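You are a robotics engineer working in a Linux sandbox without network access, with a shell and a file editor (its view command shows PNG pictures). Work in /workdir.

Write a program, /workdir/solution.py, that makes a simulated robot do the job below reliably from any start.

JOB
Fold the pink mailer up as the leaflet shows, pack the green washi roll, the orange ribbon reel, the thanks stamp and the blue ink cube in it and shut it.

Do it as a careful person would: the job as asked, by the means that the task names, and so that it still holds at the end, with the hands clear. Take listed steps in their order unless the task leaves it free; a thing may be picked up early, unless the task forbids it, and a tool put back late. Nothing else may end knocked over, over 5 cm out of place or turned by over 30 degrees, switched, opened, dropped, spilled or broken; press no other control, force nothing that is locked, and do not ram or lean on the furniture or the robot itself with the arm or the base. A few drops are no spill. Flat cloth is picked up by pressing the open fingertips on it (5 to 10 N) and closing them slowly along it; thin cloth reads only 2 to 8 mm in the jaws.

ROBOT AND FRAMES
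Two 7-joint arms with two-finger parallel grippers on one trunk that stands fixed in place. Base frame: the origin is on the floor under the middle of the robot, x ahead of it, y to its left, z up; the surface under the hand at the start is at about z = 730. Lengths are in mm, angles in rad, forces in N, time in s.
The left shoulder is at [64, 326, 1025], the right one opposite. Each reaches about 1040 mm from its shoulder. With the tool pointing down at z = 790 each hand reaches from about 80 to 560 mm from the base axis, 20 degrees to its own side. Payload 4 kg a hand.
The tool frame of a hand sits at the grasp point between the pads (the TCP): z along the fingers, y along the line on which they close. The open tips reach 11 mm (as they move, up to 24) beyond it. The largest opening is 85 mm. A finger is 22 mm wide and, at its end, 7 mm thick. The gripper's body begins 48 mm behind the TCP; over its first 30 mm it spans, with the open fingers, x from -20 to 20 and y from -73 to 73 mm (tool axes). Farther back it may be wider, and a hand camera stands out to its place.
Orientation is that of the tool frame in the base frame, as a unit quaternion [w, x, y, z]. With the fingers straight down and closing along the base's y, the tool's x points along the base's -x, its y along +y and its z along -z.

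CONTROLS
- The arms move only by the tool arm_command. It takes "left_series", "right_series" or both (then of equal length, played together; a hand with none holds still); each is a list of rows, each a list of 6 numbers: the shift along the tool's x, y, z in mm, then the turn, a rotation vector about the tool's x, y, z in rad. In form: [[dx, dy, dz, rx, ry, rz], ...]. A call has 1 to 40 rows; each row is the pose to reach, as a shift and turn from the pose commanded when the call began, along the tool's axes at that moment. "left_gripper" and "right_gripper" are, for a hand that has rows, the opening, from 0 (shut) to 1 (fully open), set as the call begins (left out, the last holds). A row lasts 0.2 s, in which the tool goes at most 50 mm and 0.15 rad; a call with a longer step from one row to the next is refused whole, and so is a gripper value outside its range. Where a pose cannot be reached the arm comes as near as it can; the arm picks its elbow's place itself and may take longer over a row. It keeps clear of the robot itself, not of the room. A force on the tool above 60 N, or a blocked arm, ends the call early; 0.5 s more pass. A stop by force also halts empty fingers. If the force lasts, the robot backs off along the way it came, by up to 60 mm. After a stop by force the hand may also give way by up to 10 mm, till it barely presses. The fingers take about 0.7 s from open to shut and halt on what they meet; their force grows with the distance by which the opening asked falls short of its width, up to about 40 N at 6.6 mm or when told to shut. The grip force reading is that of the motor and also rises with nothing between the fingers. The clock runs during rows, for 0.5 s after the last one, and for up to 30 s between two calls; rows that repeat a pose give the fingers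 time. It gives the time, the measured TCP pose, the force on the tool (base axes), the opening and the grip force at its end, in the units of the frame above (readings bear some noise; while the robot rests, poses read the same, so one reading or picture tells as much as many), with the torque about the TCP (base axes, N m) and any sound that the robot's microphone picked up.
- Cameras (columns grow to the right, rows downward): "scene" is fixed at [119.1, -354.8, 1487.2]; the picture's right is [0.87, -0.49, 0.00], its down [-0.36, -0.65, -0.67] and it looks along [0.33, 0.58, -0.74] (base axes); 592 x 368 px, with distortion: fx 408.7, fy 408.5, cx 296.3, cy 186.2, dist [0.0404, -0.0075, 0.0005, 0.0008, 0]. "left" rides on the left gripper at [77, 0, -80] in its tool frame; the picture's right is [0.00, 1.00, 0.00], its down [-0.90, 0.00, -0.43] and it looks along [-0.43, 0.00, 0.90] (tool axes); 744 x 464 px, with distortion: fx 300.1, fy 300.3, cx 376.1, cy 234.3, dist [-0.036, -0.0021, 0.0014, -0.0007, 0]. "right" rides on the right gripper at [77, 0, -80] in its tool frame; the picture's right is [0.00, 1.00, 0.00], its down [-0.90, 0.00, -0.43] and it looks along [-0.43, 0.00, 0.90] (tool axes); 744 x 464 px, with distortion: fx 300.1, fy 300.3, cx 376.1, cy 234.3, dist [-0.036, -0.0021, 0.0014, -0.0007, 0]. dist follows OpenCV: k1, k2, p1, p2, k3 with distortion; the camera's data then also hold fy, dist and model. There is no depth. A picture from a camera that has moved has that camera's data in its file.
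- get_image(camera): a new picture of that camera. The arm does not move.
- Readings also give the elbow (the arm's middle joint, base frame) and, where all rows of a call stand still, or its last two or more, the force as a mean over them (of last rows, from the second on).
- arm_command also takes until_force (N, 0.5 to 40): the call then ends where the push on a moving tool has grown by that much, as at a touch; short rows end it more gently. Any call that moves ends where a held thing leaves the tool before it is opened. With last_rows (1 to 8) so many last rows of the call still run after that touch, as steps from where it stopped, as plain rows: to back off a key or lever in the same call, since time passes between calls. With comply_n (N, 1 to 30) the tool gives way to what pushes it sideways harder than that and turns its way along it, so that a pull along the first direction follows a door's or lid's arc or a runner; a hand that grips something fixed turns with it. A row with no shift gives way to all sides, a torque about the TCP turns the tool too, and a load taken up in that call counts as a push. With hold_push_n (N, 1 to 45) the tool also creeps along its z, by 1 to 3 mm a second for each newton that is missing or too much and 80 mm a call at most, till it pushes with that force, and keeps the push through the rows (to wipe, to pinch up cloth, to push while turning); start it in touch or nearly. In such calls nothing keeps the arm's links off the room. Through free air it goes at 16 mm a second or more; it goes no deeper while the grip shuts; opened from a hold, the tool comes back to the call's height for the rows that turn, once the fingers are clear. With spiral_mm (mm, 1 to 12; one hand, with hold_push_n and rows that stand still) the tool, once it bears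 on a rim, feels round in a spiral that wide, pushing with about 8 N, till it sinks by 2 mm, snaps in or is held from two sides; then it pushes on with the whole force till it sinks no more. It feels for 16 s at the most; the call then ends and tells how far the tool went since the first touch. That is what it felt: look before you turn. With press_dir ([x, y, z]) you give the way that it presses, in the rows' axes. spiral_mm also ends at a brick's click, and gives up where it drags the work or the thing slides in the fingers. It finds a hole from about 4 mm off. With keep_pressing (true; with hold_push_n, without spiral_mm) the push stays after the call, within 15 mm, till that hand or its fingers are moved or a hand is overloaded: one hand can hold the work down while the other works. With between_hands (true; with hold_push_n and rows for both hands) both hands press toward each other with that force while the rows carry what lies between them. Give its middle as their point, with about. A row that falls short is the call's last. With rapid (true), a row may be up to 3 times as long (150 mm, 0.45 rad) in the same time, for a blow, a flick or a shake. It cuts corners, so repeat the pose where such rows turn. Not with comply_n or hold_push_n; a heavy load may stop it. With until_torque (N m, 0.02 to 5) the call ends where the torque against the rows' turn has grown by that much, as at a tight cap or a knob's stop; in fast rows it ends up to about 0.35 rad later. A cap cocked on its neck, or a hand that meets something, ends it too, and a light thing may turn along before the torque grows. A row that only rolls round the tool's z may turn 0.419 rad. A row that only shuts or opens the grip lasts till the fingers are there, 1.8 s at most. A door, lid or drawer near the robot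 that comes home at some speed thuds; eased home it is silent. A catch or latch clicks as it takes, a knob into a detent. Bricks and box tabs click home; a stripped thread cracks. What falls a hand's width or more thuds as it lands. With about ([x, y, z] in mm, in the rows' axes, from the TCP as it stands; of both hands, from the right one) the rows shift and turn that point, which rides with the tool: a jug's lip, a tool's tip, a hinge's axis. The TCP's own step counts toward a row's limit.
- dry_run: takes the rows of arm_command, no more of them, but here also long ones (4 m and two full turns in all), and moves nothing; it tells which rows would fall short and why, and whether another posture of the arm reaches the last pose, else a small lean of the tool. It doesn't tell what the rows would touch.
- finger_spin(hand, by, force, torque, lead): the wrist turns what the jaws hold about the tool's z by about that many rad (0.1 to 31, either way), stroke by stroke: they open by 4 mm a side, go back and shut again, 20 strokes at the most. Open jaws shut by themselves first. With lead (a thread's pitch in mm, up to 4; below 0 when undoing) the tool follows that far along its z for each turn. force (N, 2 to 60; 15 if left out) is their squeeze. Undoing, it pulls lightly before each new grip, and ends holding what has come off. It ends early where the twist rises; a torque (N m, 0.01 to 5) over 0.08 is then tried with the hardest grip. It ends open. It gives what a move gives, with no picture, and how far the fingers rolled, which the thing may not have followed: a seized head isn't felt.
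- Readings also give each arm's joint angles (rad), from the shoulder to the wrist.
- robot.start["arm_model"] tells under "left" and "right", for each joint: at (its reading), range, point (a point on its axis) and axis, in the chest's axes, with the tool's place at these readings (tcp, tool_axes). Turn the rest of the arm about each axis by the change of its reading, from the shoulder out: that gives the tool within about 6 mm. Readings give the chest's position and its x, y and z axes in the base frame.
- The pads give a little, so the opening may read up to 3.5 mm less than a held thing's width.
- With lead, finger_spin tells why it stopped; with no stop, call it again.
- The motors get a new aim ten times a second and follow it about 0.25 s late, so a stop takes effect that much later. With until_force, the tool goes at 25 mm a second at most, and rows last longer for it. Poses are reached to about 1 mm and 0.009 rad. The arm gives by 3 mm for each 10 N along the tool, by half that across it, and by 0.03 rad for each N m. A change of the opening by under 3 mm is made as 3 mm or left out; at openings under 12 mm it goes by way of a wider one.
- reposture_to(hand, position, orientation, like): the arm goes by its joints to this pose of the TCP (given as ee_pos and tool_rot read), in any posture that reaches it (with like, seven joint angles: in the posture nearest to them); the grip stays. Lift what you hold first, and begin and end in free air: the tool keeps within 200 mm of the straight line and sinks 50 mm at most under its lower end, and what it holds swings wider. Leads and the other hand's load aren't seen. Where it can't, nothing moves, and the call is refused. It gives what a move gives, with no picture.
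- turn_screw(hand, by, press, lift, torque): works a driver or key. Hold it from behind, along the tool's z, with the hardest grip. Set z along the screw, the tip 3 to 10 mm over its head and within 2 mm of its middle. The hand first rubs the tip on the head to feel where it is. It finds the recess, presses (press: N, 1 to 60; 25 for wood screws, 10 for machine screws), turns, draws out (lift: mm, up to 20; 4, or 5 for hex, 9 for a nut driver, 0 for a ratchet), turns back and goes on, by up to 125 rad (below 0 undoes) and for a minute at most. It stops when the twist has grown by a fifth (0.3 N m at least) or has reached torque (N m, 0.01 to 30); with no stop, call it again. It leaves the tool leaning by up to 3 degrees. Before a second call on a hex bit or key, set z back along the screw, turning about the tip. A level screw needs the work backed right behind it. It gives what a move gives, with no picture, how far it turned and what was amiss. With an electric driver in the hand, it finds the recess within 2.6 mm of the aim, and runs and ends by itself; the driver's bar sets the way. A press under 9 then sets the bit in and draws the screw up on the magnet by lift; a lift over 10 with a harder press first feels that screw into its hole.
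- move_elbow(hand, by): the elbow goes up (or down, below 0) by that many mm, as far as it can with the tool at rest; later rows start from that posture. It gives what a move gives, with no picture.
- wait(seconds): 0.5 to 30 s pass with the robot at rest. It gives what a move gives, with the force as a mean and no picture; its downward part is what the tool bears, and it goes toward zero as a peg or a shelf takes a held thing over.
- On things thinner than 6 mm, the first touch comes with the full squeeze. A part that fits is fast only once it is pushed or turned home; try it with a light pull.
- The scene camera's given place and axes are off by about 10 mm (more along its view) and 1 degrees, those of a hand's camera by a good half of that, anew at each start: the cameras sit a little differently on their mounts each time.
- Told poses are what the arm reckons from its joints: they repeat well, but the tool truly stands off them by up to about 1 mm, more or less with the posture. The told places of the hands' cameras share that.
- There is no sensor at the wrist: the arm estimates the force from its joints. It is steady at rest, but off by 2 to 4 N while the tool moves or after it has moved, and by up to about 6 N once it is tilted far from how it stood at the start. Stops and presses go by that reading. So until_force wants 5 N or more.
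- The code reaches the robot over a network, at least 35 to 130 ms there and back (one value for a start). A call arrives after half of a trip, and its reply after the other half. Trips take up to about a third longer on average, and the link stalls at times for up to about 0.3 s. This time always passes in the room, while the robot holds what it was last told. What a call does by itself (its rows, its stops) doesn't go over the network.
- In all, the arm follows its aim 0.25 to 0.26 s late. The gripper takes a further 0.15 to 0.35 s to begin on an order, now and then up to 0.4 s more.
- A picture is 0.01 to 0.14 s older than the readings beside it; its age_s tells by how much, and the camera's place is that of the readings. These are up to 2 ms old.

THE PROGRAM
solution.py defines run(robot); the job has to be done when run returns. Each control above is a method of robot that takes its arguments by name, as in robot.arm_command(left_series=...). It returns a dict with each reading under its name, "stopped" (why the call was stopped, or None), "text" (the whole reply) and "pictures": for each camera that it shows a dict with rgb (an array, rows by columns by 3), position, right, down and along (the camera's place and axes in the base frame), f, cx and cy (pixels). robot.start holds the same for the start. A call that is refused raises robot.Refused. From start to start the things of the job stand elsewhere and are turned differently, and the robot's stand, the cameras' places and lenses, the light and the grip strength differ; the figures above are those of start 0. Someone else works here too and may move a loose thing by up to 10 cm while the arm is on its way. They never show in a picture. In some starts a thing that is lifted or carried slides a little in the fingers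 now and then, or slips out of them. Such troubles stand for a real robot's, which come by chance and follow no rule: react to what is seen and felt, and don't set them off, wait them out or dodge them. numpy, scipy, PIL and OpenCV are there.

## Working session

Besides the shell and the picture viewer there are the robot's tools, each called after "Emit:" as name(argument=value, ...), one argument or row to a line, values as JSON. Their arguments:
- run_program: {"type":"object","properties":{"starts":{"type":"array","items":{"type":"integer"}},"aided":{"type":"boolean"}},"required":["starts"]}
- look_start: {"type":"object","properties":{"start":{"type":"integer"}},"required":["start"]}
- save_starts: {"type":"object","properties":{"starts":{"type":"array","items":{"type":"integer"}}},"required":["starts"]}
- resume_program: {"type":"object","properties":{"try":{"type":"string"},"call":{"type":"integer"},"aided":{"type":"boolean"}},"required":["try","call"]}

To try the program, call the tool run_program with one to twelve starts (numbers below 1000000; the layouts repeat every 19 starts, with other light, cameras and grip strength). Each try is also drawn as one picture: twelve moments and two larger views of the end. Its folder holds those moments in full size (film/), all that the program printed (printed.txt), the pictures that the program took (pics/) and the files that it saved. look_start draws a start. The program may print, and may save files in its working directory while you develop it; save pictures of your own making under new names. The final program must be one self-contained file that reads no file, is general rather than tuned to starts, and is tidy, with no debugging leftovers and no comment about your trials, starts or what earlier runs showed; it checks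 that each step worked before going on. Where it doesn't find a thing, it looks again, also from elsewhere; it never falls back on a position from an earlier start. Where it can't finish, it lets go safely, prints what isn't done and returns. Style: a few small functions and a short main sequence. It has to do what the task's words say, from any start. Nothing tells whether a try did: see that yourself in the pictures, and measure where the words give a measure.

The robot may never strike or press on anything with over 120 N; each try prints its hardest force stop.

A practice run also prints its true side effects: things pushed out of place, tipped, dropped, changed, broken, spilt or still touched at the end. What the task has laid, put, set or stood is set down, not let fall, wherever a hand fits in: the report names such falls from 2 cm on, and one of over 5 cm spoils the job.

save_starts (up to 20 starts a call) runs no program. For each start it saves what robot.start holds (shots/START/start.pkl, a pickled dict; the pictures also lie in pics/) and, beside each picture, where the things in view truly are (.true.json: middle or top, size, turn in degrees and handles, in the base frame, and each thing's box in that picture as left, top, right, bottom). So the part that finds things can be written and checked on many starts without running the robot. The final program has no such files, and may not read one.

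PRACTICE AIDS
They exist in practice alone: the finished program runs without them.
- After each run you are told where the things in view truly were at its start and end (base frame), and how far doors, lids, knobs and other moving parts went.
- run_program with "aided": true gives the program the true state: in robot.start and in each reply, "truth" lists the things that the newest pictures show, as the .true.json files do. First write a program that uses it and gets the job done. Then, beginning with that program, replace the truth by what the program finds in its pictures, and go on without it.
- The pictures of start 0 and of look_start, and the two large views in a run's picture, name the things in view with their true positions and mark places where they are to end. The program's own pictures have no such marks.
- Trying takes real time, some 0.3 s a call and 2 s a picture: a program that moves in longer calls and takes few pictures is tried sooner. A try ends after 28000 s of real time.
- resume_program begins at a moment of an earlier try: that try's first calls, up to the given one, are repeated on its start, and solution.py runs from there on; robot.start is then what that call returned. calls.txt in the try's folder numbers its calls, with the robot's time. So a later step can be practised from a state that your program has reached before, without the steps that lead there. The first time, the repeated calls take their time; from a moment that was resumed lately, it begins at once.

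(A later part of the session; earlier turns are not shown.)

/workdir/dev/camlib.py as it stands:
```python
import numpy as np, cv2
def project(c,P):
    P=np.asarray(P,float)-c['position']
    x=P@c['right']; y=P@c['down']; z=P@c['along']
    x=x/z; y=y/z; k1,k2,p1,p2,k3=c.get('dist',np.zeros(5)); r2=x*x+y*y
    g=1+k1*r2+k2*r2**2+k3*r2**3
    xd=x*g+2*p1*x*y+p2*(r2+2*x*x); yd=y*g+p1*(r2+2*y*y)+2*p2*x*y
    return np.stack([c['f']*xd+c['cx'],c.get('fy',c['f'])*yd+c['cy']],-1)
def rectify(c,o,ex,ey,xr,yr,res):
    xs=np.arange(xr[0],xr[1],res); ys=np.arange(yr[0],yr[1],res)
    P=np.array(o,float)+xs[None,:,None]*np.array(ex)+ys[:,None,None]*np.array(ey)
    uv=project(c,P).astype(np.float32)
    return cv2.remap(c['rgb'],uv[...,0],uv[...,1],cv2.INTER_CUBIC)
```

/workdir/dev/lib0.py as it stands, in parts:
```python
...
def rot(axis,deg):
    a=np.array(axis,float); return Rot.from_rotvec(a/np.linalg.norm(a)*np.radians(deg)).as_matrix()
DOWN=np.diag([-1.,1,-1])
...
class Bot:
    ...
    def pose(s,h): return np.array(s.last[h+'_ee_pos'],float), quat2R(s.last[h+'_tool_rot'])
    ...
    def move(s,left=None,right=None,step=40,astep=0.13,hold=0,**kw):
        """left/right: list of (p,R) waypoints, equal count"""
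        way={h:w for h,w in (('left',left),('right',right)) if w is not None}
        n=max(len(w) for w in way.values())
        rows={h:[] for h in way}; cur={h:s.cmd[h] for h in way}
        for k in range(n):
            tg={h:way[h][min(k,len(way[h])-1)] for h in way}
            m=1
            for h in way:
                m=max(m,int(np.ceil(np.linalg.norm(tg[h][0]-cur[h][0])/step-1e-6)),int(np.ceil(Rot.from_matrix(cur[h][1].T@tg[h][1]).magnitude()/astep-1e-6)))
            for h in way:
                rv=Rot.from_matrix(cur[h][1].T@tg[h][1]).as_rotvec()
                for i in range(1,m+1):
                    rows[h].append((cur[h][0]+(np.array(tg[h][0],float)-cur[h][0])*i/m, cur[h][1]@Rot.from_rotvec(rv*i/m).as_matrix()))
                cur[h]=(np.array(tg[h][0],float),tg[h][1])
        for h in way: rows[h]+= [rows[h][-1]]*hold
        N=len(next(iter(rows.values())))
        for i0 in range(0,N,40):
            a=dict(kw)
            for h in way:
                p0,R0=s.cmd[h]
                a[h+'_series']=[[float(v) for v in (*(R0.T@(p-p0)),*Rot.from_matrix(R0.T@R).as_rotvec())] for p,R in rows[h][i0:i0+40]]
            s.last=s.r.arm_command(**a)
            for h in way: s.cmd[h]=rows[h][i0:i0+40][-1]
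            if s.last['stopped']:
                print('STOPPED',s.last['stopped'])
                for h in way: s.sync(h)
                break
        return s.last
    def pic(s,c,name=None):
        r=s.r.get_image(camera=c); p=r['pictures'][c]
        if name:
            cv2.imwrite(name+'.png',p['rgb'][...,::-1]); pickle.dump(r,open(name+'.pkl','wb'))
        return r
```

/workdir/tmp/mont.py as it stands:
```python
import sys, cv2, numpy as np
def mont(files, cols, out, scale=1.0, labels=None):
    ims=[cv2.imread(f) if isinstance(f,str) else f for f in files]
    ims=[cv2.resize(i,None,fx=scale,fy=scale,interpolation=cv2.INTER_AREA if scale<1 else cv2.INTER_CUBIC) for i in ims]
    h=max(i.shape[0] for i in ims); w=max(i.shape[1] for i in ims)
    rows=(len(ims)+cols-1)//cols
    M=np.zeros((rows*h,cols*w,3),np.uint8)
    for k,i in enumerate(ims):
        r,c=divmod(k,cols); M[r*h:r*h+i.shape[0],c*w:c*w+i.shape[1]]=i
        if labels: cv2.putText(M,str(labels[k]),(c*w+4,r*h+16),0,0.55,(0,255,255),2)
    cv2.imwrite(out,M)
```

```bash
cd /workdir; cat > tmp/meas.py <<'E'
import sys,pickle,glob,json; sys.path.insert(0,'dev')
from camlib import *
import numpy as np, cv2
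np.set_printoptions(precision=1,suppress=True)
# hinge data, averaged over all starts in box frame
acc={}
for i in range(19):
    th={}
    for c in ['scene','left','right']:
        for t in json.load(open(f'shots/{i}/pics/000_{c}.true.json'))['things']: th[t['name']]=t
    m=th['pink mailer']; 
    a=np.radians(m['yaw']+90); u=np.array([np.cos(a),np.sin(a),0]); v=np.array([-np.sin(a),np.cos(a),0]); o=np.array(m['centre'])
    for n,t in th.items():
        if 'moves' in t:
            f=lambda p:[(np.array(p)-o)@u,(np.array(p)-o)@v]
            acc.setdefault(n,[]).append(f(t['pivot'])+f(t['centre'])+f(t.get('handles',[o])[0])+t['shut_open'])
for n,a in sorted(acc.items()): print(n,len(a),np.mean(a,0))
r=pickle.load(open('runs/003_start1/all.pkl','rb'))
a=np.radians(2.0); u=np.array([np.cos(a),np.sin(a),0]); v=np.array([-np.sin(a),np.cos(a),0]); o=np.array([462,262,732.5])
res=0.35
im=rectify(r['pictures']['left'],o,-v,-u,(-260,260),(-330,150),res)[...,::-1].copy()
cv2.imwrite('tmp/a.png',im)
print(r['pictures']['left']['position'])
E
python3 tmp/meas.py;python3 -c "
import sys; sys.path.insert(0,'tmp')
from mont import mont
mont([f'runs/003_start1/b_{i}.png' for i in [0,1,4,6,3,8]],2,'tmp/b.png',1.2)"
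```

```text
pink mailer back wall 19 [64.1 -0.  95.7 -0.   0.   0.  90.   0. ]
pink mailer front wall 6 [-64.3  -0.  -95.1  -0.3   0.    0.   90.    0. ]
pink mailer left back ear 16 [ 96.3  94.7  94.1 123.6  90.3 146.7  90.    0. ]
pink mailer left front ear 2 [-96.2  94.8 -94.  123.3 -90.3 146.8  90.    0. ]
pink mailer left inner wall 2 [  1.2 168.1   1.4 198.6   1.2 222.   90.    0. ]
pink mailer left lid wing 14 [187.8  87.  190.8 110.5 204.4 133.   90.    0. ]
pink mailer left outer wall 10 [ -0.3  97.9  -0.2 129.7   0.    0.   90.    0. ]
pink mailer left wall top 6 [ -0.2 161.1   0.  164.6   0.    0.   90.    0. ]
pink mailer lid 17 [127.1  -0.1 189.6  -0.    0.    0.   90.    0. ]
pink mailer right back ear 17 [  96.5  -94.9   94.6 -123.7   90.5 -147.    90.     0. ]
pink mailer right front ear 3 [ -95.6  -95.1  -94.1 -123.8  -89.6 -147.1   90.     0. ]
pink mailer right inner wall 3 [   0.1 -168.1    0.3 -199.5    0.3 -222.5   90.     0. ]
pink mailer right lid wing 15 [ 188.   -86.8  191.1 -110.3  204.7 -132.8   90.     0. ]
pink mailer right outer wall 12 [   0.2  -98.5    0.3 -130.3    0.     0.    90.     0. ]
pink mailer right wall top 9 [   0.3 -161.5    0.5 -165.     0.     0.    90.     0. ]
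pink mailer tuck flap 7 [251.8   0.2 280.    0.1 300.   -0.   90.    0. ]
[ 464.6  262.2 1124.6]
```

View /workdir/tmp/a.png

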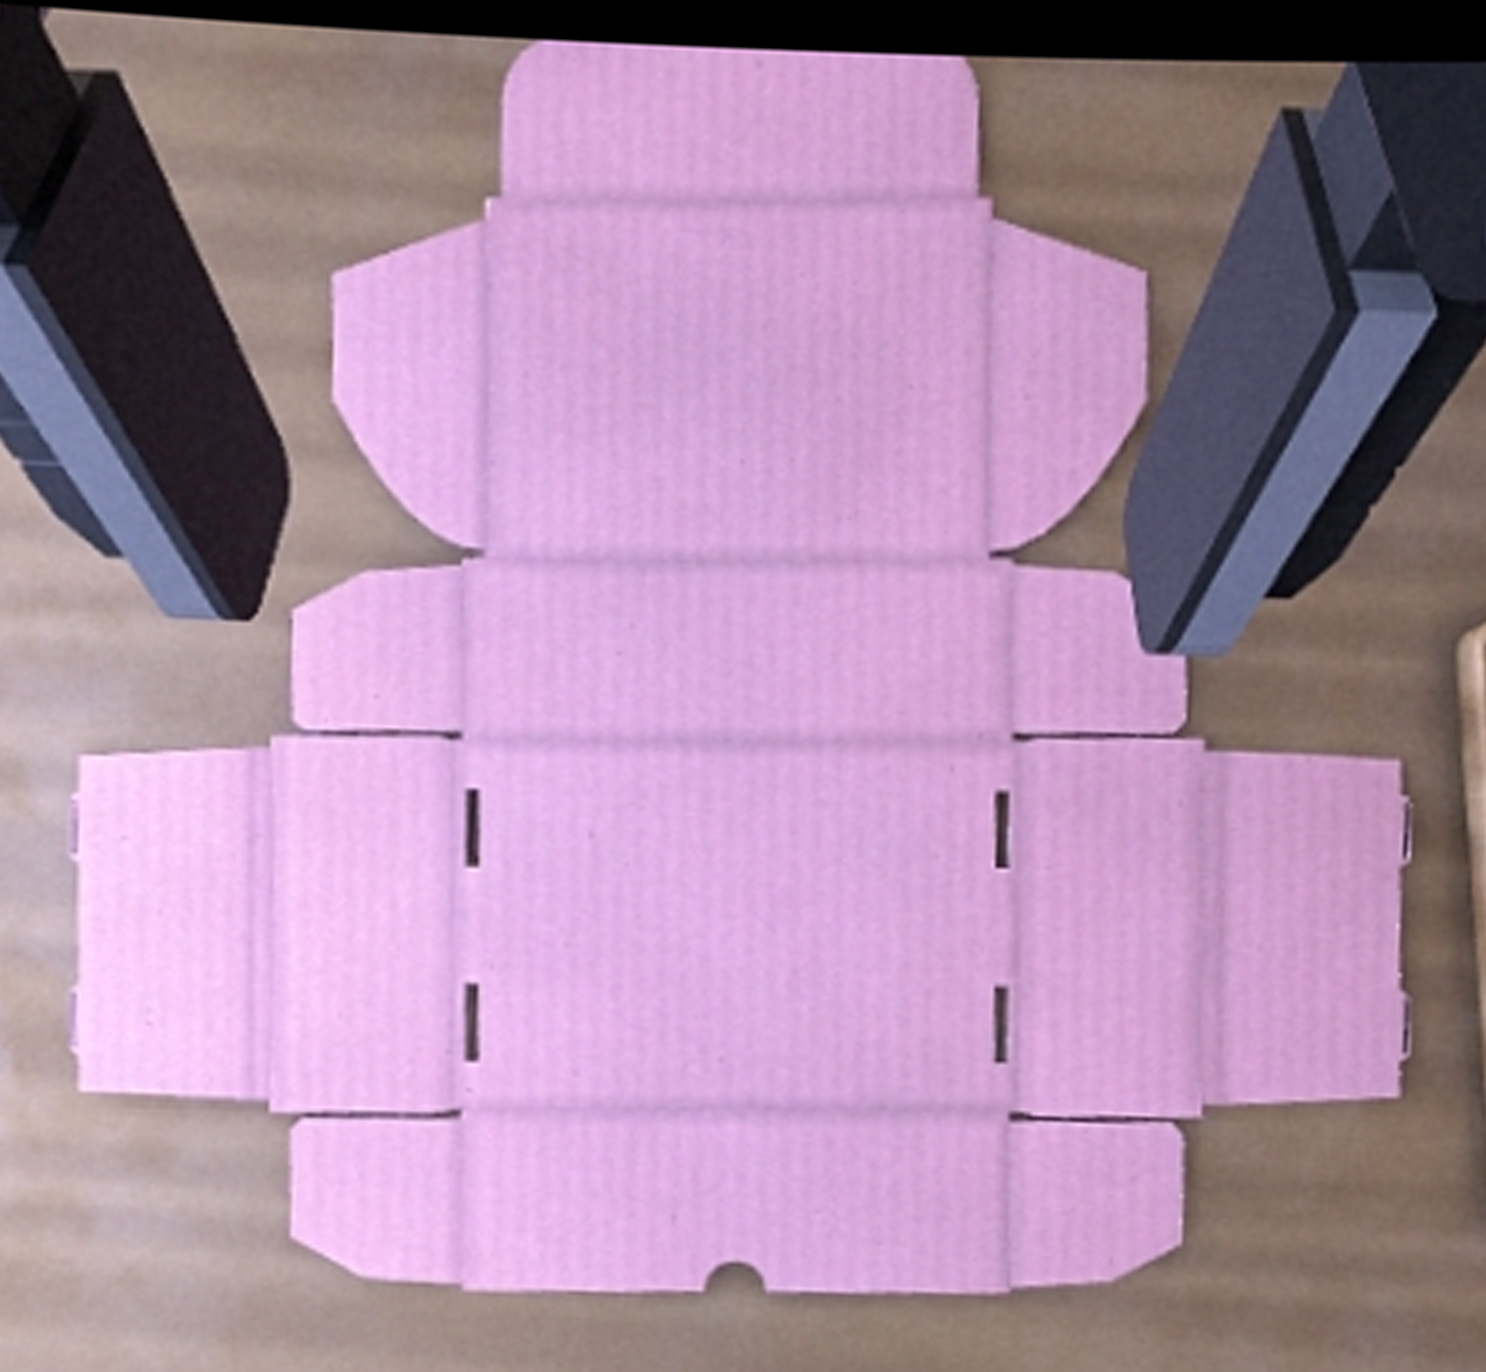

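View /workdir/tmp/b.png

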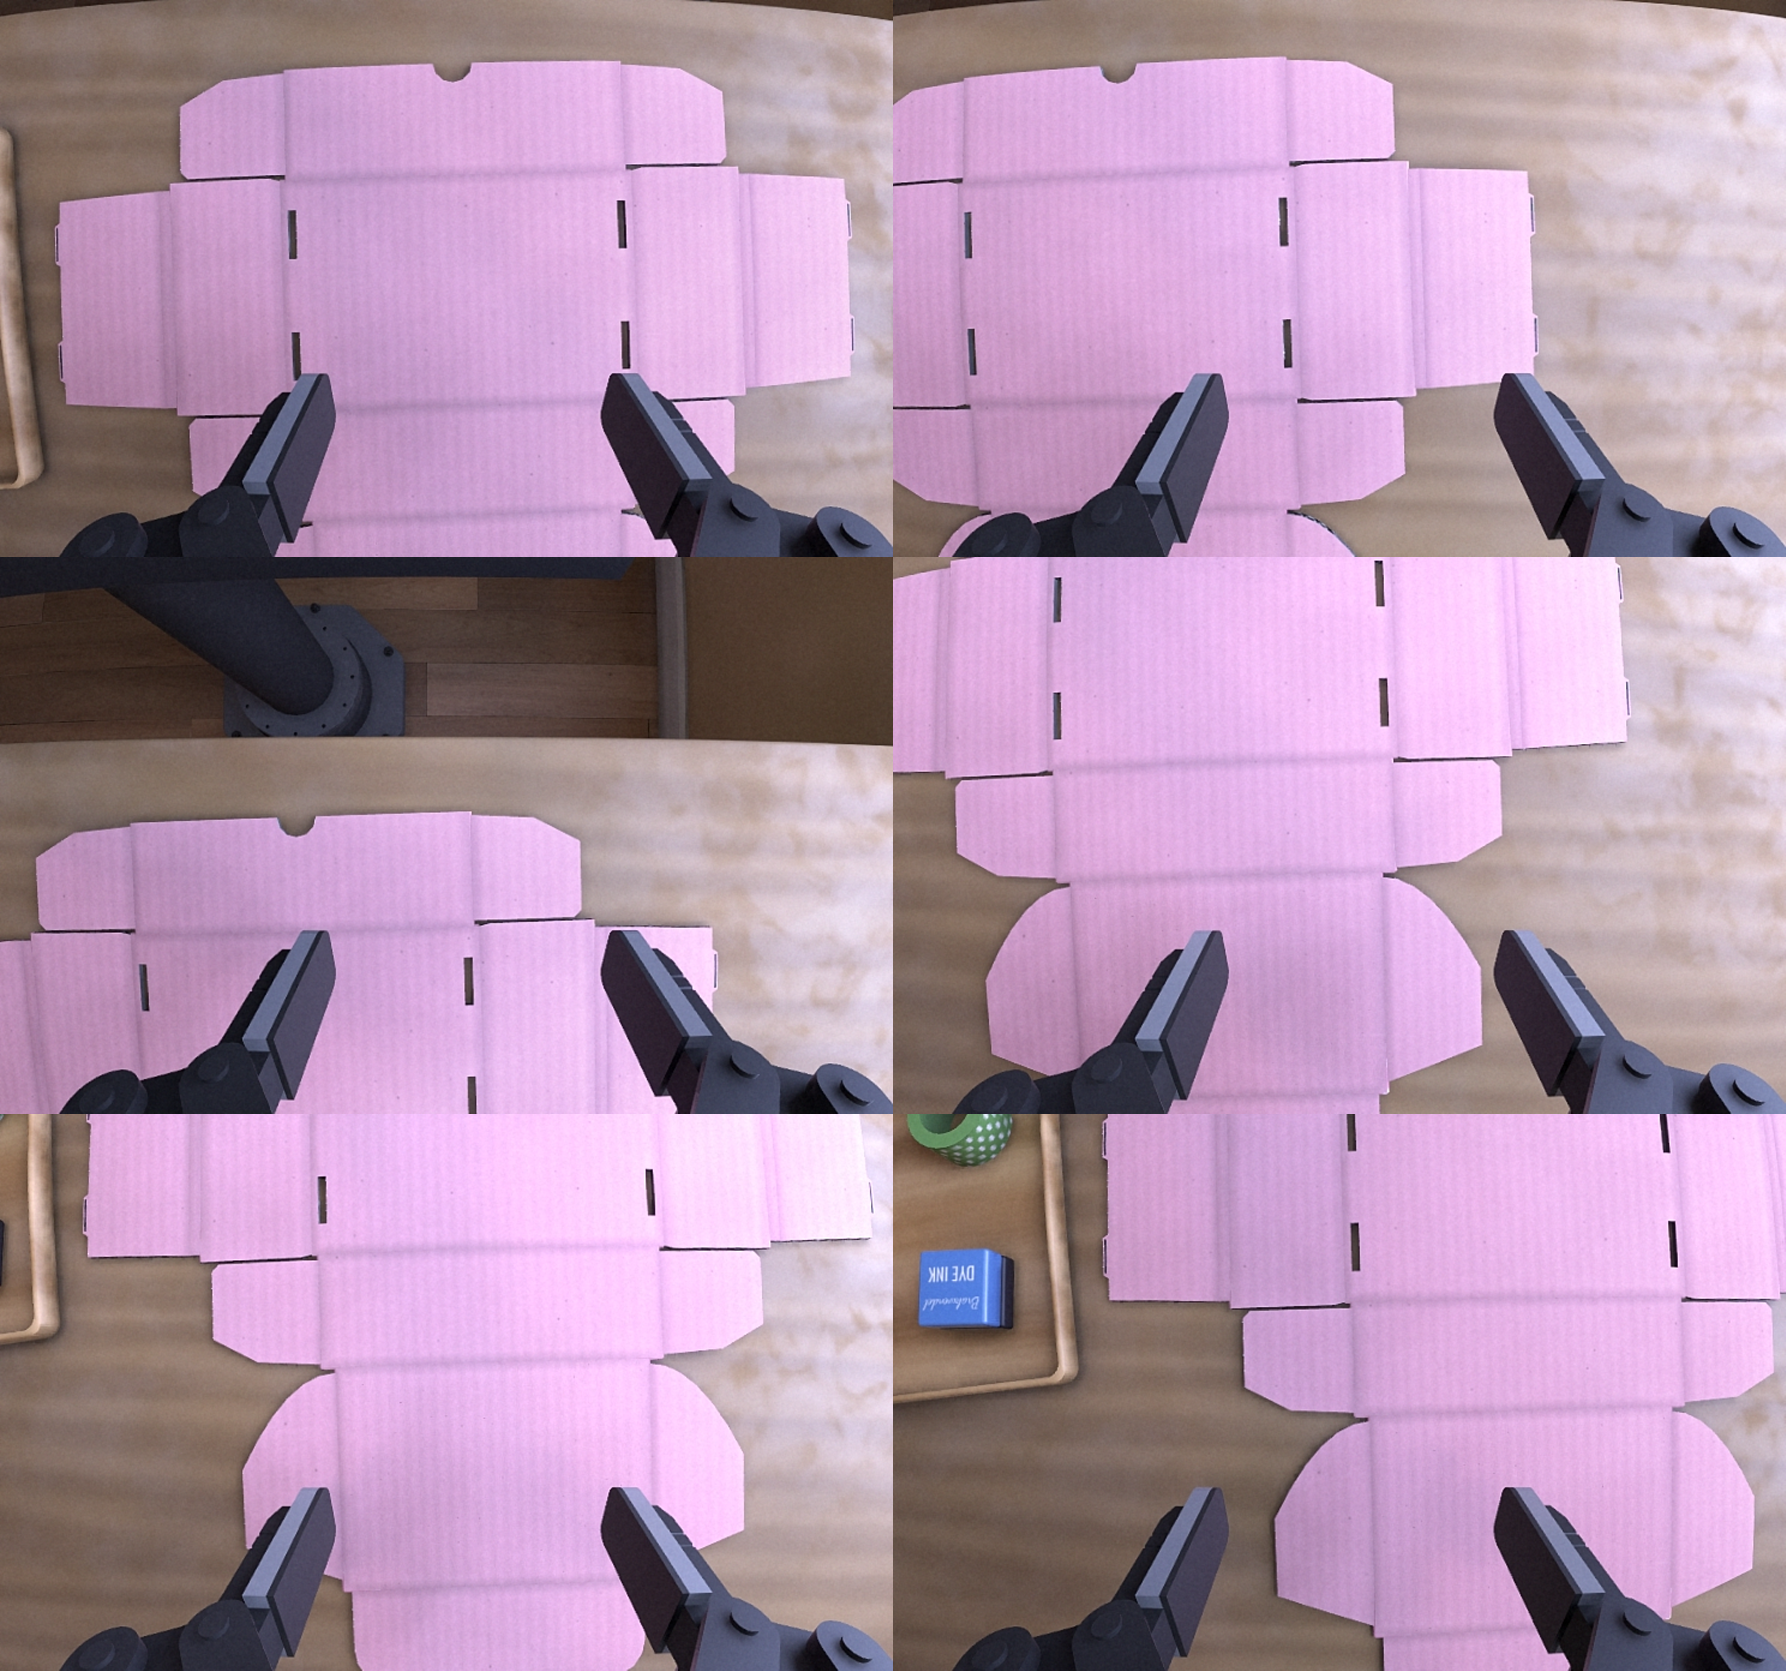

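```bash
cd /workdir; pip list 2>/dev/null | tail -20; cat >> dev/lib0.py <<'E'
def unit(v): v=np.array(v,float); return v/np.linalg.norm(v)
def frame(z,x):
    z=unit(z); x=np.array(x,float); x=unit(x-z*(x@z)); return np.stack([x,np.cross(z,x),z],1)
TIP=24.
class Box:
    def __init__(s,c,yaw):
        s.o=np.array([c[0],c[1],730.]); s.R=rot(Z,yaw+90)
    def P(s,p): return s.o+s.R@np.array(p,float)
    def inv(s,p): return s.R.T@(np.array(p,float)-s.o)
    def tip(s,p,R,off=(0,0,TIP)):
        Rw=s.R@R; return s.P(p)-Rw@np.array(off,float),Rw
def truth(r): return {t['name'].replace('pink mailer ',''):t for t in r['truth']}
def getbox(r):
    m=truth(r)['pink mailer']; return Box(m['centre'],m['yaw'])
SH={'front wall':'F','back wall':'B','lid':'lid','tuck flap':'tuck','left front ear':'LFe','left back ear':'LBe','right front ear':'RFe','right back ear':'RBe','left outer wall':'Lo','left wall top':'Lt','left inner wall':'Li','right outer wall':'Ro','right wall top':'Rt','right inner wall':'Ri','left lid wing':'Lw','right lid wing':'Rw'}
def rep(b,B,tag='',hands=('left','right')):
    r=b.last; t=truth(r); s=f"[{tag}] t={r['clock']:.0f} "
    for h in hands:
        p,R=b.pose(h); s+=f"{h[0]}:tip{B.inv(p+R[:,2]*TIP)} e{B.R.T@(p-b.cmd[h][0])} F{B.R.T@np.array(r[h+'_ft_force'])} w{r[h+'_gripper_width']} "
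    if 'pink mailer' in t: m=t['pink mailer']; s+=f"| box {m['centre']} {m['yaw']} tilt {m['tilt']} "
    s+=' '.join(f"{SH[n]}={t[n]['now']:.0f}" for n in SH if n in t and abs(t[n]['now'])>0.6)
    for l in r['text'].split('\n'):
        if 'sound' in l or 'heard' in l: s+=' ## '+l
    print(s)
E
cat > dev/e1.py <<'E'
def run(robot):
    b=Bot(robot); B=getbox(robot.start)
    RH=frame(rot(X,35)@-Z,-Y)   # leaning to the right, camera up/right
    RH=rot(X,35)@DOWN
    b.move(right=[B.tip([20,-50,100],RH)],left=[B.tip([-145,40,100],DOWN)],left_gripper=0,right_gripper=0); rep(b,B,'above')
    b.move(right=[B.tip([20,-50,20],RH)],left=[B.tip([-145,40,15],DOWN)]); rep(b,B,'near')
    b.move(right=[B.tip([20,-50,-5],RH)],step=2,until_force=10); rep(b,B,'rtouch')
    print(b.last['text'])
    b.move(right=[b.cmd['right']],hold=4); rep(b,B,'still')
    b.move(right=[b.cmd['right']],hold=8,hold_push_n=20,keep_pressing=True); rep(b,B,'press')
    print(b.last['text'])
    b.move(left=[B.tip([-145,40,-5],DOWN)],step=2,until_force=6); rep(b,B,'ltouch')
    b.move(left=[b.cmd['left']],hold=4); rep(b,B,'still')
    b.last=b.pic('scene','s0'); b.pic('left','l0')
    for z in (3,2,1,0,-1,-2):
        b.move(left=[B.tip([-145,40,z],DOWN)],hold=3); rep(b,B,f'z{z}',['left'])
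    b.move(left=[B.tip([-145,40,0.5],DOWN)],hold=3); rep(b,B,f'z',['left'])
    for u in range(-141,-132,1):
        b.move(left=[B.tip([u,40,0.5],DOWN)],hold=2); rep(b,B,f'u{u}')
    for z in (3,6,10,15,20):
        b.move(left=[B.tip([-133,40,z],DOWN)],hold=2); rep(b,B,f'z{z}')
    b.last=b.pic('scene','s1'); b.pic('left','l1'); rep(b,B,f'z{z}')
E
cat dev/lib0.py dev/e1.py > solution.py
```

```text
(no output)
```

Emit:
run_program(
  starts=[16],
  aided=true,
)

```text
start 16: the program crashed; ended at 45 s after 32 calls; force stops 0; side effects: swap box is still touched; picture: runs/004_start16/film.png
truly, at the start (base frame, mm): pink mailer middle [354.0, 119.0, 731.0], turned -97.0 degrees; green washi roll middle [315.0, -214.0, 743.0], turned 94.0 degrees; pink mailer inside top [358.0, 118.0, 733.0], turned -97.0 degrees; orange ribbon reel middle [420.0, -293.0, 743.0], turned -106.0 degrees; thanks stamp middle [321.0, -299.0, 743.0], turned -80.0 degrees; blue ink cube middle [415.0, -207.0, 743.0], turned -92.0 degrees; pink mailer lid middle [542.0, 95.0, 731.0], turned to -0.0 degrees (shut 90.0, open 0.0); pink mailer back wall middle [449.0, 107.0, 731.0], turned to -0.0 degrees (shut 90.0, open 0.0); pink mailer tuck flap middle [632.0, 84.0, 731.0], turned to -0.0 degrees (shut 90.0, open 0.0); pink mailer right lid wing middle [530.0, -15.0, 731.0], turned to 0.0 degrees (shut 90.0, open 0.0); pink mailer left lid wing middle [557.0, 205.0, 731.0], turned to 0.0 degrees (shut 90.0, open 0.0); pink mailer right back ear middle [432.0, -16.0, 731.0], turned to 0.0 degrees (shut 90.0, open 0.0); pink mailer left back ear middle [463.0, 230.0, 731.0], turned to 0.0 degrees (shut 90.0, open 0.0); teal t-shirt middle [588.0, -450.0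, 763.0], its own corners (two of the hem, then the upper outer ends) [[509.0, -397.0, 732.0], [684.0, -377.0, 735.0], [655.0, -445.0, 731.0], [566.0, -453.0, 731.0]], the middle of its top edge [652.0, -467.0, 732.0], 18% lying open; box leaflet middle [820.0, 50.0, 863.0], turned -78.0 degrees; pink mailer right outer wall middle [338.0, -10.0, 731.0], turned to 0.0 degrees (shut 90.0, open 0.0)
truly, at the end (base frame, mm): pink mailer middle [356.0, 124.0, 731.0], turned -97.0 degrees; green washi roll middle [315.0, -214.0, 743.0], turned 94.0 degrees; pink mailer inside top [360.0, 124.0, 733.0], turned -97.0 degrees; orange ribbon reel middle [420.0, -293.0, 743.0], turned -106.0 degrees; thanks stamp middle [321.0, -299.0, 743.0], turned -80.0 degrees; blue ink cube middle [415.0, -207.0, 743.0], turned -92.0 degrees; pink mailer right outer wall middle [340.0, -5.0, 732.0], turned to 0.0 degrees (shut 90.0, open 0.0); pink mailer back wall middle [451.0, 112.0, 731.0], turned to 0.0 degrees (shut 90.0, open 0.0); pink mailer front wall middle [262.0, 136.0, 732.0], turned to 0.0 degrees (shut 90.0, open 0.0); pink mailer right back ear middle [434.0, -10.0, 732.0], turned to 0.0 degrees (shut 90.0, open 0.0); pink mailer right wall top middle [335.0, -39.0, 732.0], turned to -0.0 degrees (shut 90.0, open 0.0); pink mailer left front ear middle [278.0, 259.0, 732.0], turned to -0.0 degrees (shut 90.0, open 0.0); pink mailer right front ear middle [247.0, 13.0, 732.0], turned to 0.0 degrees (shut 90.0, open 0.0); pink mailer right inner wall middle [331.0, -73.0, 732.0], turned to -0.0 degrees (shut 90.0, open 0.0); pink mailer lid middle [544.0, 100.0, 732.0], turned to -0.0 degrees (shut 90.0, open 0.0); pink mailer left outer wall middle [372.0, 253.0, 731.0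], turned to 0.0 degrees (shut 90.0, open 0.0)
truly, parts that move: pink mailer lid turns from 90 (shut) to 0 (open) degrees: -0 at the start, -0 to -0 on the way, -0 at the end; pink mailer back wall turns from 90 (shut) to 0 (open) degrees: -0 at the start, -0 to -0 on the way, 0 at the end; pink mailer tuck flap turns from 90 (shut) to 0 (open) degrees: -0 at the start, -0 to -0 on the way, -0 at the end; pink mailer right lid wing turns from 90 (shut) to 0 (open) degrees: 0 at the start, 0 to 0 on the way, 0 at the end; pink mailer left lid wing turns from 90 (shut) to 0 (open) degrees: 0 at the start, 0 to 0 on the way, 0 at the end; pink mailer right back ear turns from 90 (shut) to 0 (open) degrees: 0 at the start, 0 to 0 on the way, 0 at the end; pink mailer left back ear turns from 90 (shut) to 0 (open) degrees: 0 at the start, 0 to 0 on the way, 0 at the end; pink mailer right outer wall turns from 90 (shut) to 0 (open) degrees: 0 at the start, 0 to 0 on the way, 0 at the end
, 731.0] -97.0 tilt 0 
[u-137] t=34 l:tip[-135.4   38.4   39.5] e[ 1.7 -1.7 39. ] F[-0.2  0.8  0.7] w0.0 r:tip[ 21.3 -31.5   4.2] e[ 1.2 18.3  9. ] F[-2.8 -6.8 20. ] w0.0 | box [356.0, 124.0, 731.0] -97.0 tilt 0 
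[u-136] t=35 l:tip[-134.8   38.3   39.6] e[ 1.3 -1.8 39.1] F[ 0.1 -0.2  0.7] w0.0 r:tip[ 21.2 -31.4   4.2] e[ 1.2 18.4  9. ] F[-2.6 -6.8 20.1] w0.0 | box [356.0, 124.0, 731.0] -97.0 tilt 0 
[u-135] t=36 l:tip[-133.7   38.1   39.6] e[ 1.4 -2.  39.1] F[0.1 0.  0.7] w0.0 r:tip[ 21.2 -31.4   4.2] e[ 1.2 18.4  9. ] F[-2.6 -6.7 20. ] w0.0 | box [356.0, 124.0, 731.0] -97.0 tilt 0 
[u-134] t=38 l:tip[-132.4   39.    39.8] e[ 1.7 -1.1 39.3] F[ 0.1 -0.2 -0.4] w0.0 r:tip[ 21.2 -31.4   4.2] e[ 1.2 18.4  9. ] F[-2.7 -6.6 20. ] w0.0 | box [356.0, 124.0, 731.0] -97.0 tilt 0 
[u-133] t=39 l:tip[-131.4   38.8   39.7] e[ 1.7 -1.3 39.2] F[0.1 0.2 0.2] w0.0 r:tip[ 21.2 -31.3   4.2] e[ 1.2 18.5  9. ] F[-2.6 -6.6 19.9] w0.0 | box [356.0, 124.0, 731.0] -97.0 tilt 0 
[z3] t=40 l:tip[-130.9   38.8   42.3] e[ 2.2 -1.4 39.3] F[-0.8  0.1 -0.2] w0.0 r:tip[ 21.3 -31.3   4.2] e[ 1.3 18.5  9. ] F[-2.6 -6.5 19.8] w0.0 | box [356.0, 124.0, 731.0] -97.0 tilt 0 
[z6] t=41 l:tip[-130.8   38.6   45. ] e[ 2.3 -1.5 39. ] F[ 0.2 -1.   0.2] w0.0 r:tip[ 21.3 -31.3   4.2] e[ 1.3 18.5  9. ] F[-2.4 -6.5 19.9] w0.0 | box [356.0, 124.0, 731.0] -97.0 tilt 0 
[z10] t=42 l:tip[-131.1   38.5   49. ] e[ 2.1 -1.7 39. ] F[ 0.6 -0.1  1. ] w0.0 r:tip[ 21.3 -31.2   4.2] e[ 1.3 18.6  9. ] F[-2.5 -6.4 19.8] w0.0 | box [356.0, 124.0, 731.0] -97.0 tilt 0 
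[z15] t=43 l:tip[-131.    38.7   54.9] e[ 2.1 -1.5 39.9] F[-0.2 -0.1  0.4] w0.0 r:tip[ 21.3 -31.2   4.2] e[ 1.3 18.6  9. ] F[-2.5 -6.2 19.9] w0.0 | box [356.0, 124.0, 731.0] -97.0 tilt 0 
[z20] t=45 l:tip[-131.4   38.4   59.4] e[ 1.7 -1.7 39.4] F[ 0.1  1.1 -0.5] w0.0 r:tip[ 21.3 -31.2   4.2] e[ 1.3 18.6  9. ] F[-2.5 -6.1 20. ] w0.0 | box [356.0, 124.0, 731.0] -97.0 tilt 0 
Traceback (most recent call last):
  File "solution.py", line 96, in run
    b.last=b.pic('scene','s1'); b.pic('left','l1'); rep(b,B,f'z{z}')
                                                    ~~~^^^^^^^^^^^^^
  File "solution.py", line 67, in rep
    r=b.last; t=truth(r); s=f"[{tag}] t={r['clock']:.0f} "
                                         ~^^^^^^^^^
KeyError: 'clock'
```

```bash
cd /workdir; grep -v -E "^(left_|right_|chest|clock)" runs/004_start16/printed.txt | head -28 | cut -c1-260; python3 -c "
import pickle
r=pickle.load(open('runs/004_start16/s1.pkl','rb')); print(r.keys(), r['text'])
import sys; sys.path.insert(0,'tmp')
from mont import mont
mont([f'runs/004_start16/{i}.png' for i in ['s1','l1']],2,'tmp/b.png',1)"
```

```text
[above] t=4 l:tip[-145.1   40.4  100.3] e[-0.   0.4  0.3] F[-0.5  0.3  0.6] w0.0 r:tip[ 21.5 -50.1 100.1] e[ 1.4 -0.1  0.1] F[-2.  -0.6  2.9] w0.0 | box [354.0, 119.0, 731.0] -97.0 tilt 0 
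[near] t=7 l:tip[-145.3   40.1   49.3] e[-0.3  0.1 34.3] F[0.4 0.  0. ] w0.0 r:tip[ 19.9 -49.3  46.9] e[-0.1  0.7 26.9] F[-2.8 -0.   2. ] w0.0 | box [354.0, 119.0, 731.0] -97.0 tilt 0 
[rtouch] t=10 l:tip[-145.3   40.1   49.3] e[-0.3  0.1 34.3] F[ 0.4  0.1 -0.1] w0.0 r:tip[ 20.4 -49.3  22.2] e[ 0.3  0.7 27.2] F[-2.3 -0.3  1.8] w0.0 | box [354.0, 119.0, 731.0] -97.0 tilt 0 
right joints allow a turn about the tool's z of: [2.269, -5.76]
[still] t=12 l:tip[-145.3   40.1   49.3] e[-0.3  0.1 34.3] F[0.3 0.  0. ] w0.0 r:tip[ 20.4 -49.4  22.2] e[ 0.4  0.6 27.2] F[-2.2 -0.3  2. ] w0.0 | box [354.0, 119.0, 731.0] -97.0 tilt 0 
[press] t=14 l:tip[-145.3   40.    49.3] e[-0.4 -0.  34.3] F[0.3 0.1 0. ] w0.0 r:tip[ 20.9 -33.6   4.1] e[ 0.8 16.4  9. ] F[-1.8 -5.6 14.4] w0.0 | box [356.0, 122.0, 731.0] -97.0 tilt 0 
right joints allow a turn about the tool's z of: [2.269, -5.76]
[ltouch] t=17 l:tip[-143.2   38.6   34.9] e[ 1.9 -1.5 39.9] F[ 0.2 -0.3 -0.8] w0.0 r:tip[ 21.  -32.1   4.1] e[ 1.  17.8  9. ] F[-2.2 -6.6 18.5] w0.0 | box [356.0, 124.0, 731.0] -97.0 tilt 0 
[still] t=18 l:tip[-143.7   38.7   34.5] e[ 1.4 -1.4 39.5] F[-1.  -0.  -1.1] w0.0 r:tip[ 21.  -32.1   4.1] e[ 1.  17.8  9. ] F[-2.2 -6.9 18.5] w0.0 | box [356.0, 124.0, 731.0] -97.0 tilt 0 
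[z3] t=20 l:tip[-143.5   38.3   42. ] e[ 1.6 -1.8 39. ] F[-0.6 -1.2 -0.2] w0.0 | box [356.0, 124.0, 731.0] -97.0 tilt 0 
[z2] t=21 l:tip[-143.5   38.4   42. ] e[ 1.6 -1.7 40. ] F[-0.5 -1.2 -0.2] w0.0 | box [356.0, 124.0, 731.0] -97.0 tilt 0 
[z1] t=23 l:tip[-143.    38.2   40.6] e[ 2.1 -1.9 39.6] F[-0.7 -0.6 -0.3] w0.0 | box [356.0, 124.0, 731.0] -97.0 tilt 0 
[z0] t=24 l:tip[-143.2   38.    39.4] e[ 1.9 -2.2 39.4] F[ 0.1 -0.1 -0.2] w0.0 | box [356.0, 124.0, 731.0] -97.0 tilt 0 
[z-1] t=25 l:tip[-143.6   38.9   38.7] e[ 1.5 -1.2 39.7] F[ 0.6 -0.4  0.1] w0.0 | box [356.0, 124.0, 731.0] -97.0 tilt 0 
[z-2] t=27 l:tip[-143.5   39.    37.3] e[ 1.6 -1.2 39.3] F[-0.5  0.5  0.2] w0.0 | box [356.0, 124.0, 731.0] -97.0 tilt 0 
[z] t=28 l:tip[-143.3   38.7   40. ] e[ 1.8 -1.5 39.5] F[ 0.3 -0.5  0.8] w0.0 | box [356.0, 124.0, 731.0] -97.0 tilt 0 
[u-141] t=29 l:tip[-139.2   38.7   40.1] e[ 1.9 -1.5 39.6] F[ 0.1 -1.   0.3] w0.0 r:tip[ 21.1 -31.7   4.2] e[ 1.  18.2  9. ] F[-2.8 -7.1 20.3] w0.0 | box [356.0, 124.0, 731.0] -97.0 tilt 0 
[u-140] t=30 l:tip[-138.6   38.7   40. ] e[ 1.5 -1.4 39.5] F[-0.8 -0.7  1.3] w0.0 r:tip[ 21.1 -31.6   4.2] e[ 1.  18.3  9. ] F[-2.8 -7.  20.2] w0.0 | box [356.0, 124.0, 731.0] -97.0 tilt 0 
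[u-139] t=32 l:tip[-137.5   38.7   40.3] e[ 1.6 -1.5 39.8] F[-0.6  0.7  0.9] w0.0 r:tip[ 21.2 -31.5   4.2] e[ 1.1 18.3  9. ] F[-2.7 -7.1 20.1] w0.0 | box [356.0, 124.0, 731.0] -97.0 tilt 0 
[u-138] t=33 l:tip[-136.7   38.5   40.4] e[ 1.4 -1.7 39.9] F[-1.   0.1  0.6] w0.0 r:tip[ 21.3 -31.5   4.2] e[ 1.2 18.3  9. ] F[-2.6 -6.9 20.1] w0.0 | box [356.0, 124.0, 731.0] -97.0 tilt 0 
[u-137] t=34 l:tip[-135.4   38.4   39.5] e[ 1.7 -1.7 39. ] F[-0.2  0.8  0.7] w0.0 r:tip[ 21.3 -31.5   4.2] e[ 1.2 18.3  9. ] F[-2.8 -6.8 20. ] w0.0 | box [356.0, 124.0, 731.0] -97.0 tilt 0 
[u-136] t=35 l:tip[-134.8   38.3   39.6] e[ 1.3 -1.8 39.1] F[ 0.1 -0.2  0.7] w0.0 r:tip[ 21.2 -31.4   4.2] e[ 1.2 18.4  9. ] F[-2.6 -6.8 20.1] w0.0 | box [356.0, 124.0, 731.0] -97.0 tilt 0 
[u-135] t=36 l:tip[-133.7   38.1   39.6] e[ 1.4 -2.  39.1] F[0.1 0.  0.7] w0.0 r:tip[ 21.2 -31.4   4.2] e[ 1.2 18.4  9. ] F[-2.6 -6.7 20. ] w0.0 | box [356.0, 124.0, 731.0] -97.0 tilt 0 
[u-134] t=38 l:tip[-132.4   39.    39.8] e[ 1.7 -1.1 39.3] F[ 0.1 -0.2 -0.4] w0.0 r:tip[ 21.2 -31.4   4.2] e[ 1.2 18.4  9. ] F[-2.7 -6.6 20. ] w0.0 | box [356.0, 124.0, 731.0] -97.0 tilt 0 
[u-133] t=39 l:tip[-131.4   38.8   39.7] e[ 1.7 -1.3 39.2] F[0.1 0.2 0.2] w0.0 r:tip[ 21.2 -31.3   4.2] e[ 1.2 18.5  9. ] F[-2.6 -6.6 19.9] w0.0 | box [356.0, 124.0, 731.0] -97.0 tilt 0 
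[z3] t=40 l:tip[-130.9   38.8   42.3] e[ 2.2 -1.4 39.3] F[-0.8  0.1 -0.2] w0.0 r:tip[ 21.3 -31.3   4.2] e[ 1.3 18.5  9. ] F[-2.6 -6.5 19.8] w0.0 | box [356.0, 124.0, 731.0] -97.0 tilt 0 
[z6] t=41 l:tip[-130.8   38.6   45. ] e[ 2.3 -1.5 39. ] F[ 0.2 -1.   0.2] w0.0 r:tip[ 21.3 -31.3   4.2] e[ 1.3 18.5  9. ] F[-2.4 -6.5 19.9] w0.0 | box [356.0, 124.0, 731.0] -97.0 tilt 0 
[z10] t=42 l:tip[-131.1   38.5   49. ] e[ 2.1 -1.7 39. ] F[ 0.6 -0.1  1. ] w0.0 r:tip[ 21.3 -31.2   4.2] e[ 1.3 18.6  9. ] F[-2.5 -6.4 19.8] w0.0 | box [356.0, 124.0, 731.0] -97.0 tilt 0 
dict_keys(['stopped', 'text', 'taken', 'truth', 'pictures']) taken
```

View /workdir/tmp/b.png

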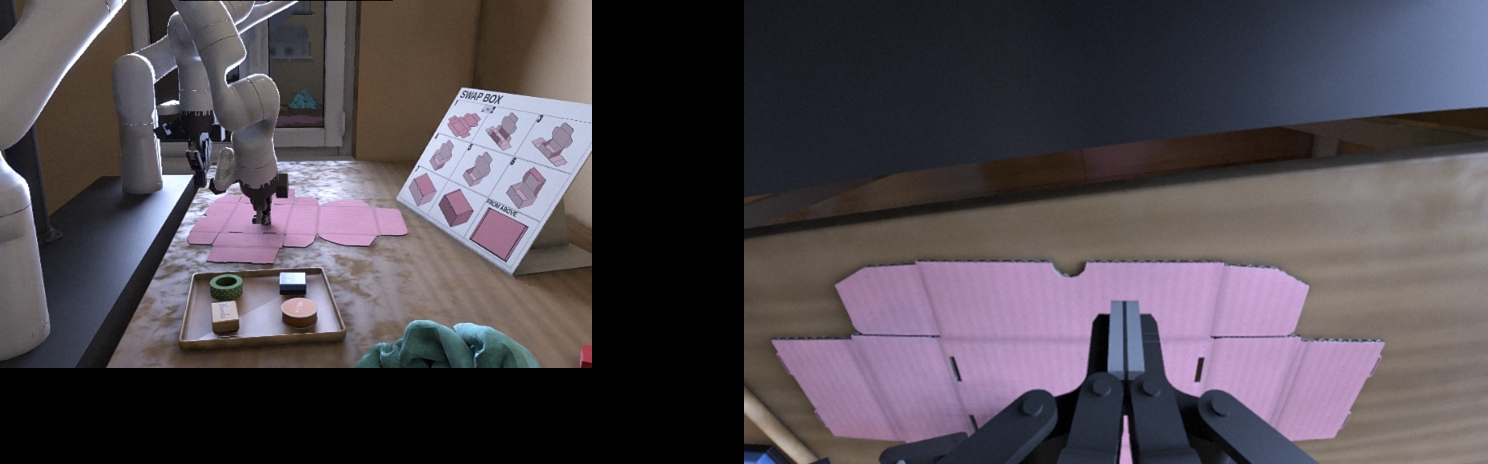

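```bash
cd /workdir; python3 - <<'E'
s=open('dev/lib0.py').read()
s=s.replace("""            if s.last['stopped']:""","""            extra=[l for l in s.last['text'].split('\\n') if not l.startswith(('left_','right_','chest','clock')) and 'joints allow' not in l]
            if extra: print('  TEXT',extra)
            if s.last['stopped']:""")
s=s.replace("""        if name:
            cv2""","""        if 'truth' in r: s.last['truth']=r['truth']
        if name:
            cv2""")
open('dev/lib0.py','w').write(s)
E
cat > dev/e1.py <<'E'
def run(robot):
    b=Bot(robot); B=getbox(robot.start)
    RH=rot(X,35)@DOWN
    b.move(right=[B.tip([20,-50,100],RH)],left=[B.tip([-145,40,100],DOWN)],left_gripper=0,right_gripper=0); rep(b,B,'above')
    r=robot.dry_run(left_series=[[0,0,40,0,0,0],[0,0,80,0,0,0]]); print({k:v for k,v in r.items() if k!='truth'})
    r=robot.dry_run(right_series=[[0,0,40,0,0,0],[0,0,80,0,0,0]]); print({k:v for k,v in r.items() if k!='truth'})
    b.move(right=[B.tip([20,-50,20],RH)],left=[B.tip([-145,40,15],DOWN)]); rep(b,B,'near')
    print({k:v for k,v in b.last.items() if k!='truth'})
    b.move(right=[b.cmd['right']],hold=4); rep(b,B,'still')
E
cat dev/lib0.py dev/e1.py > solution.py; cat runs/004_start16/calls.txt | head -5
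```

```text
1 4.2 s arm_command
2 7.2 s arm_command
3 10.4 s arm_command
4 12.0 s arm_command
5 14.4 s arm_command
```

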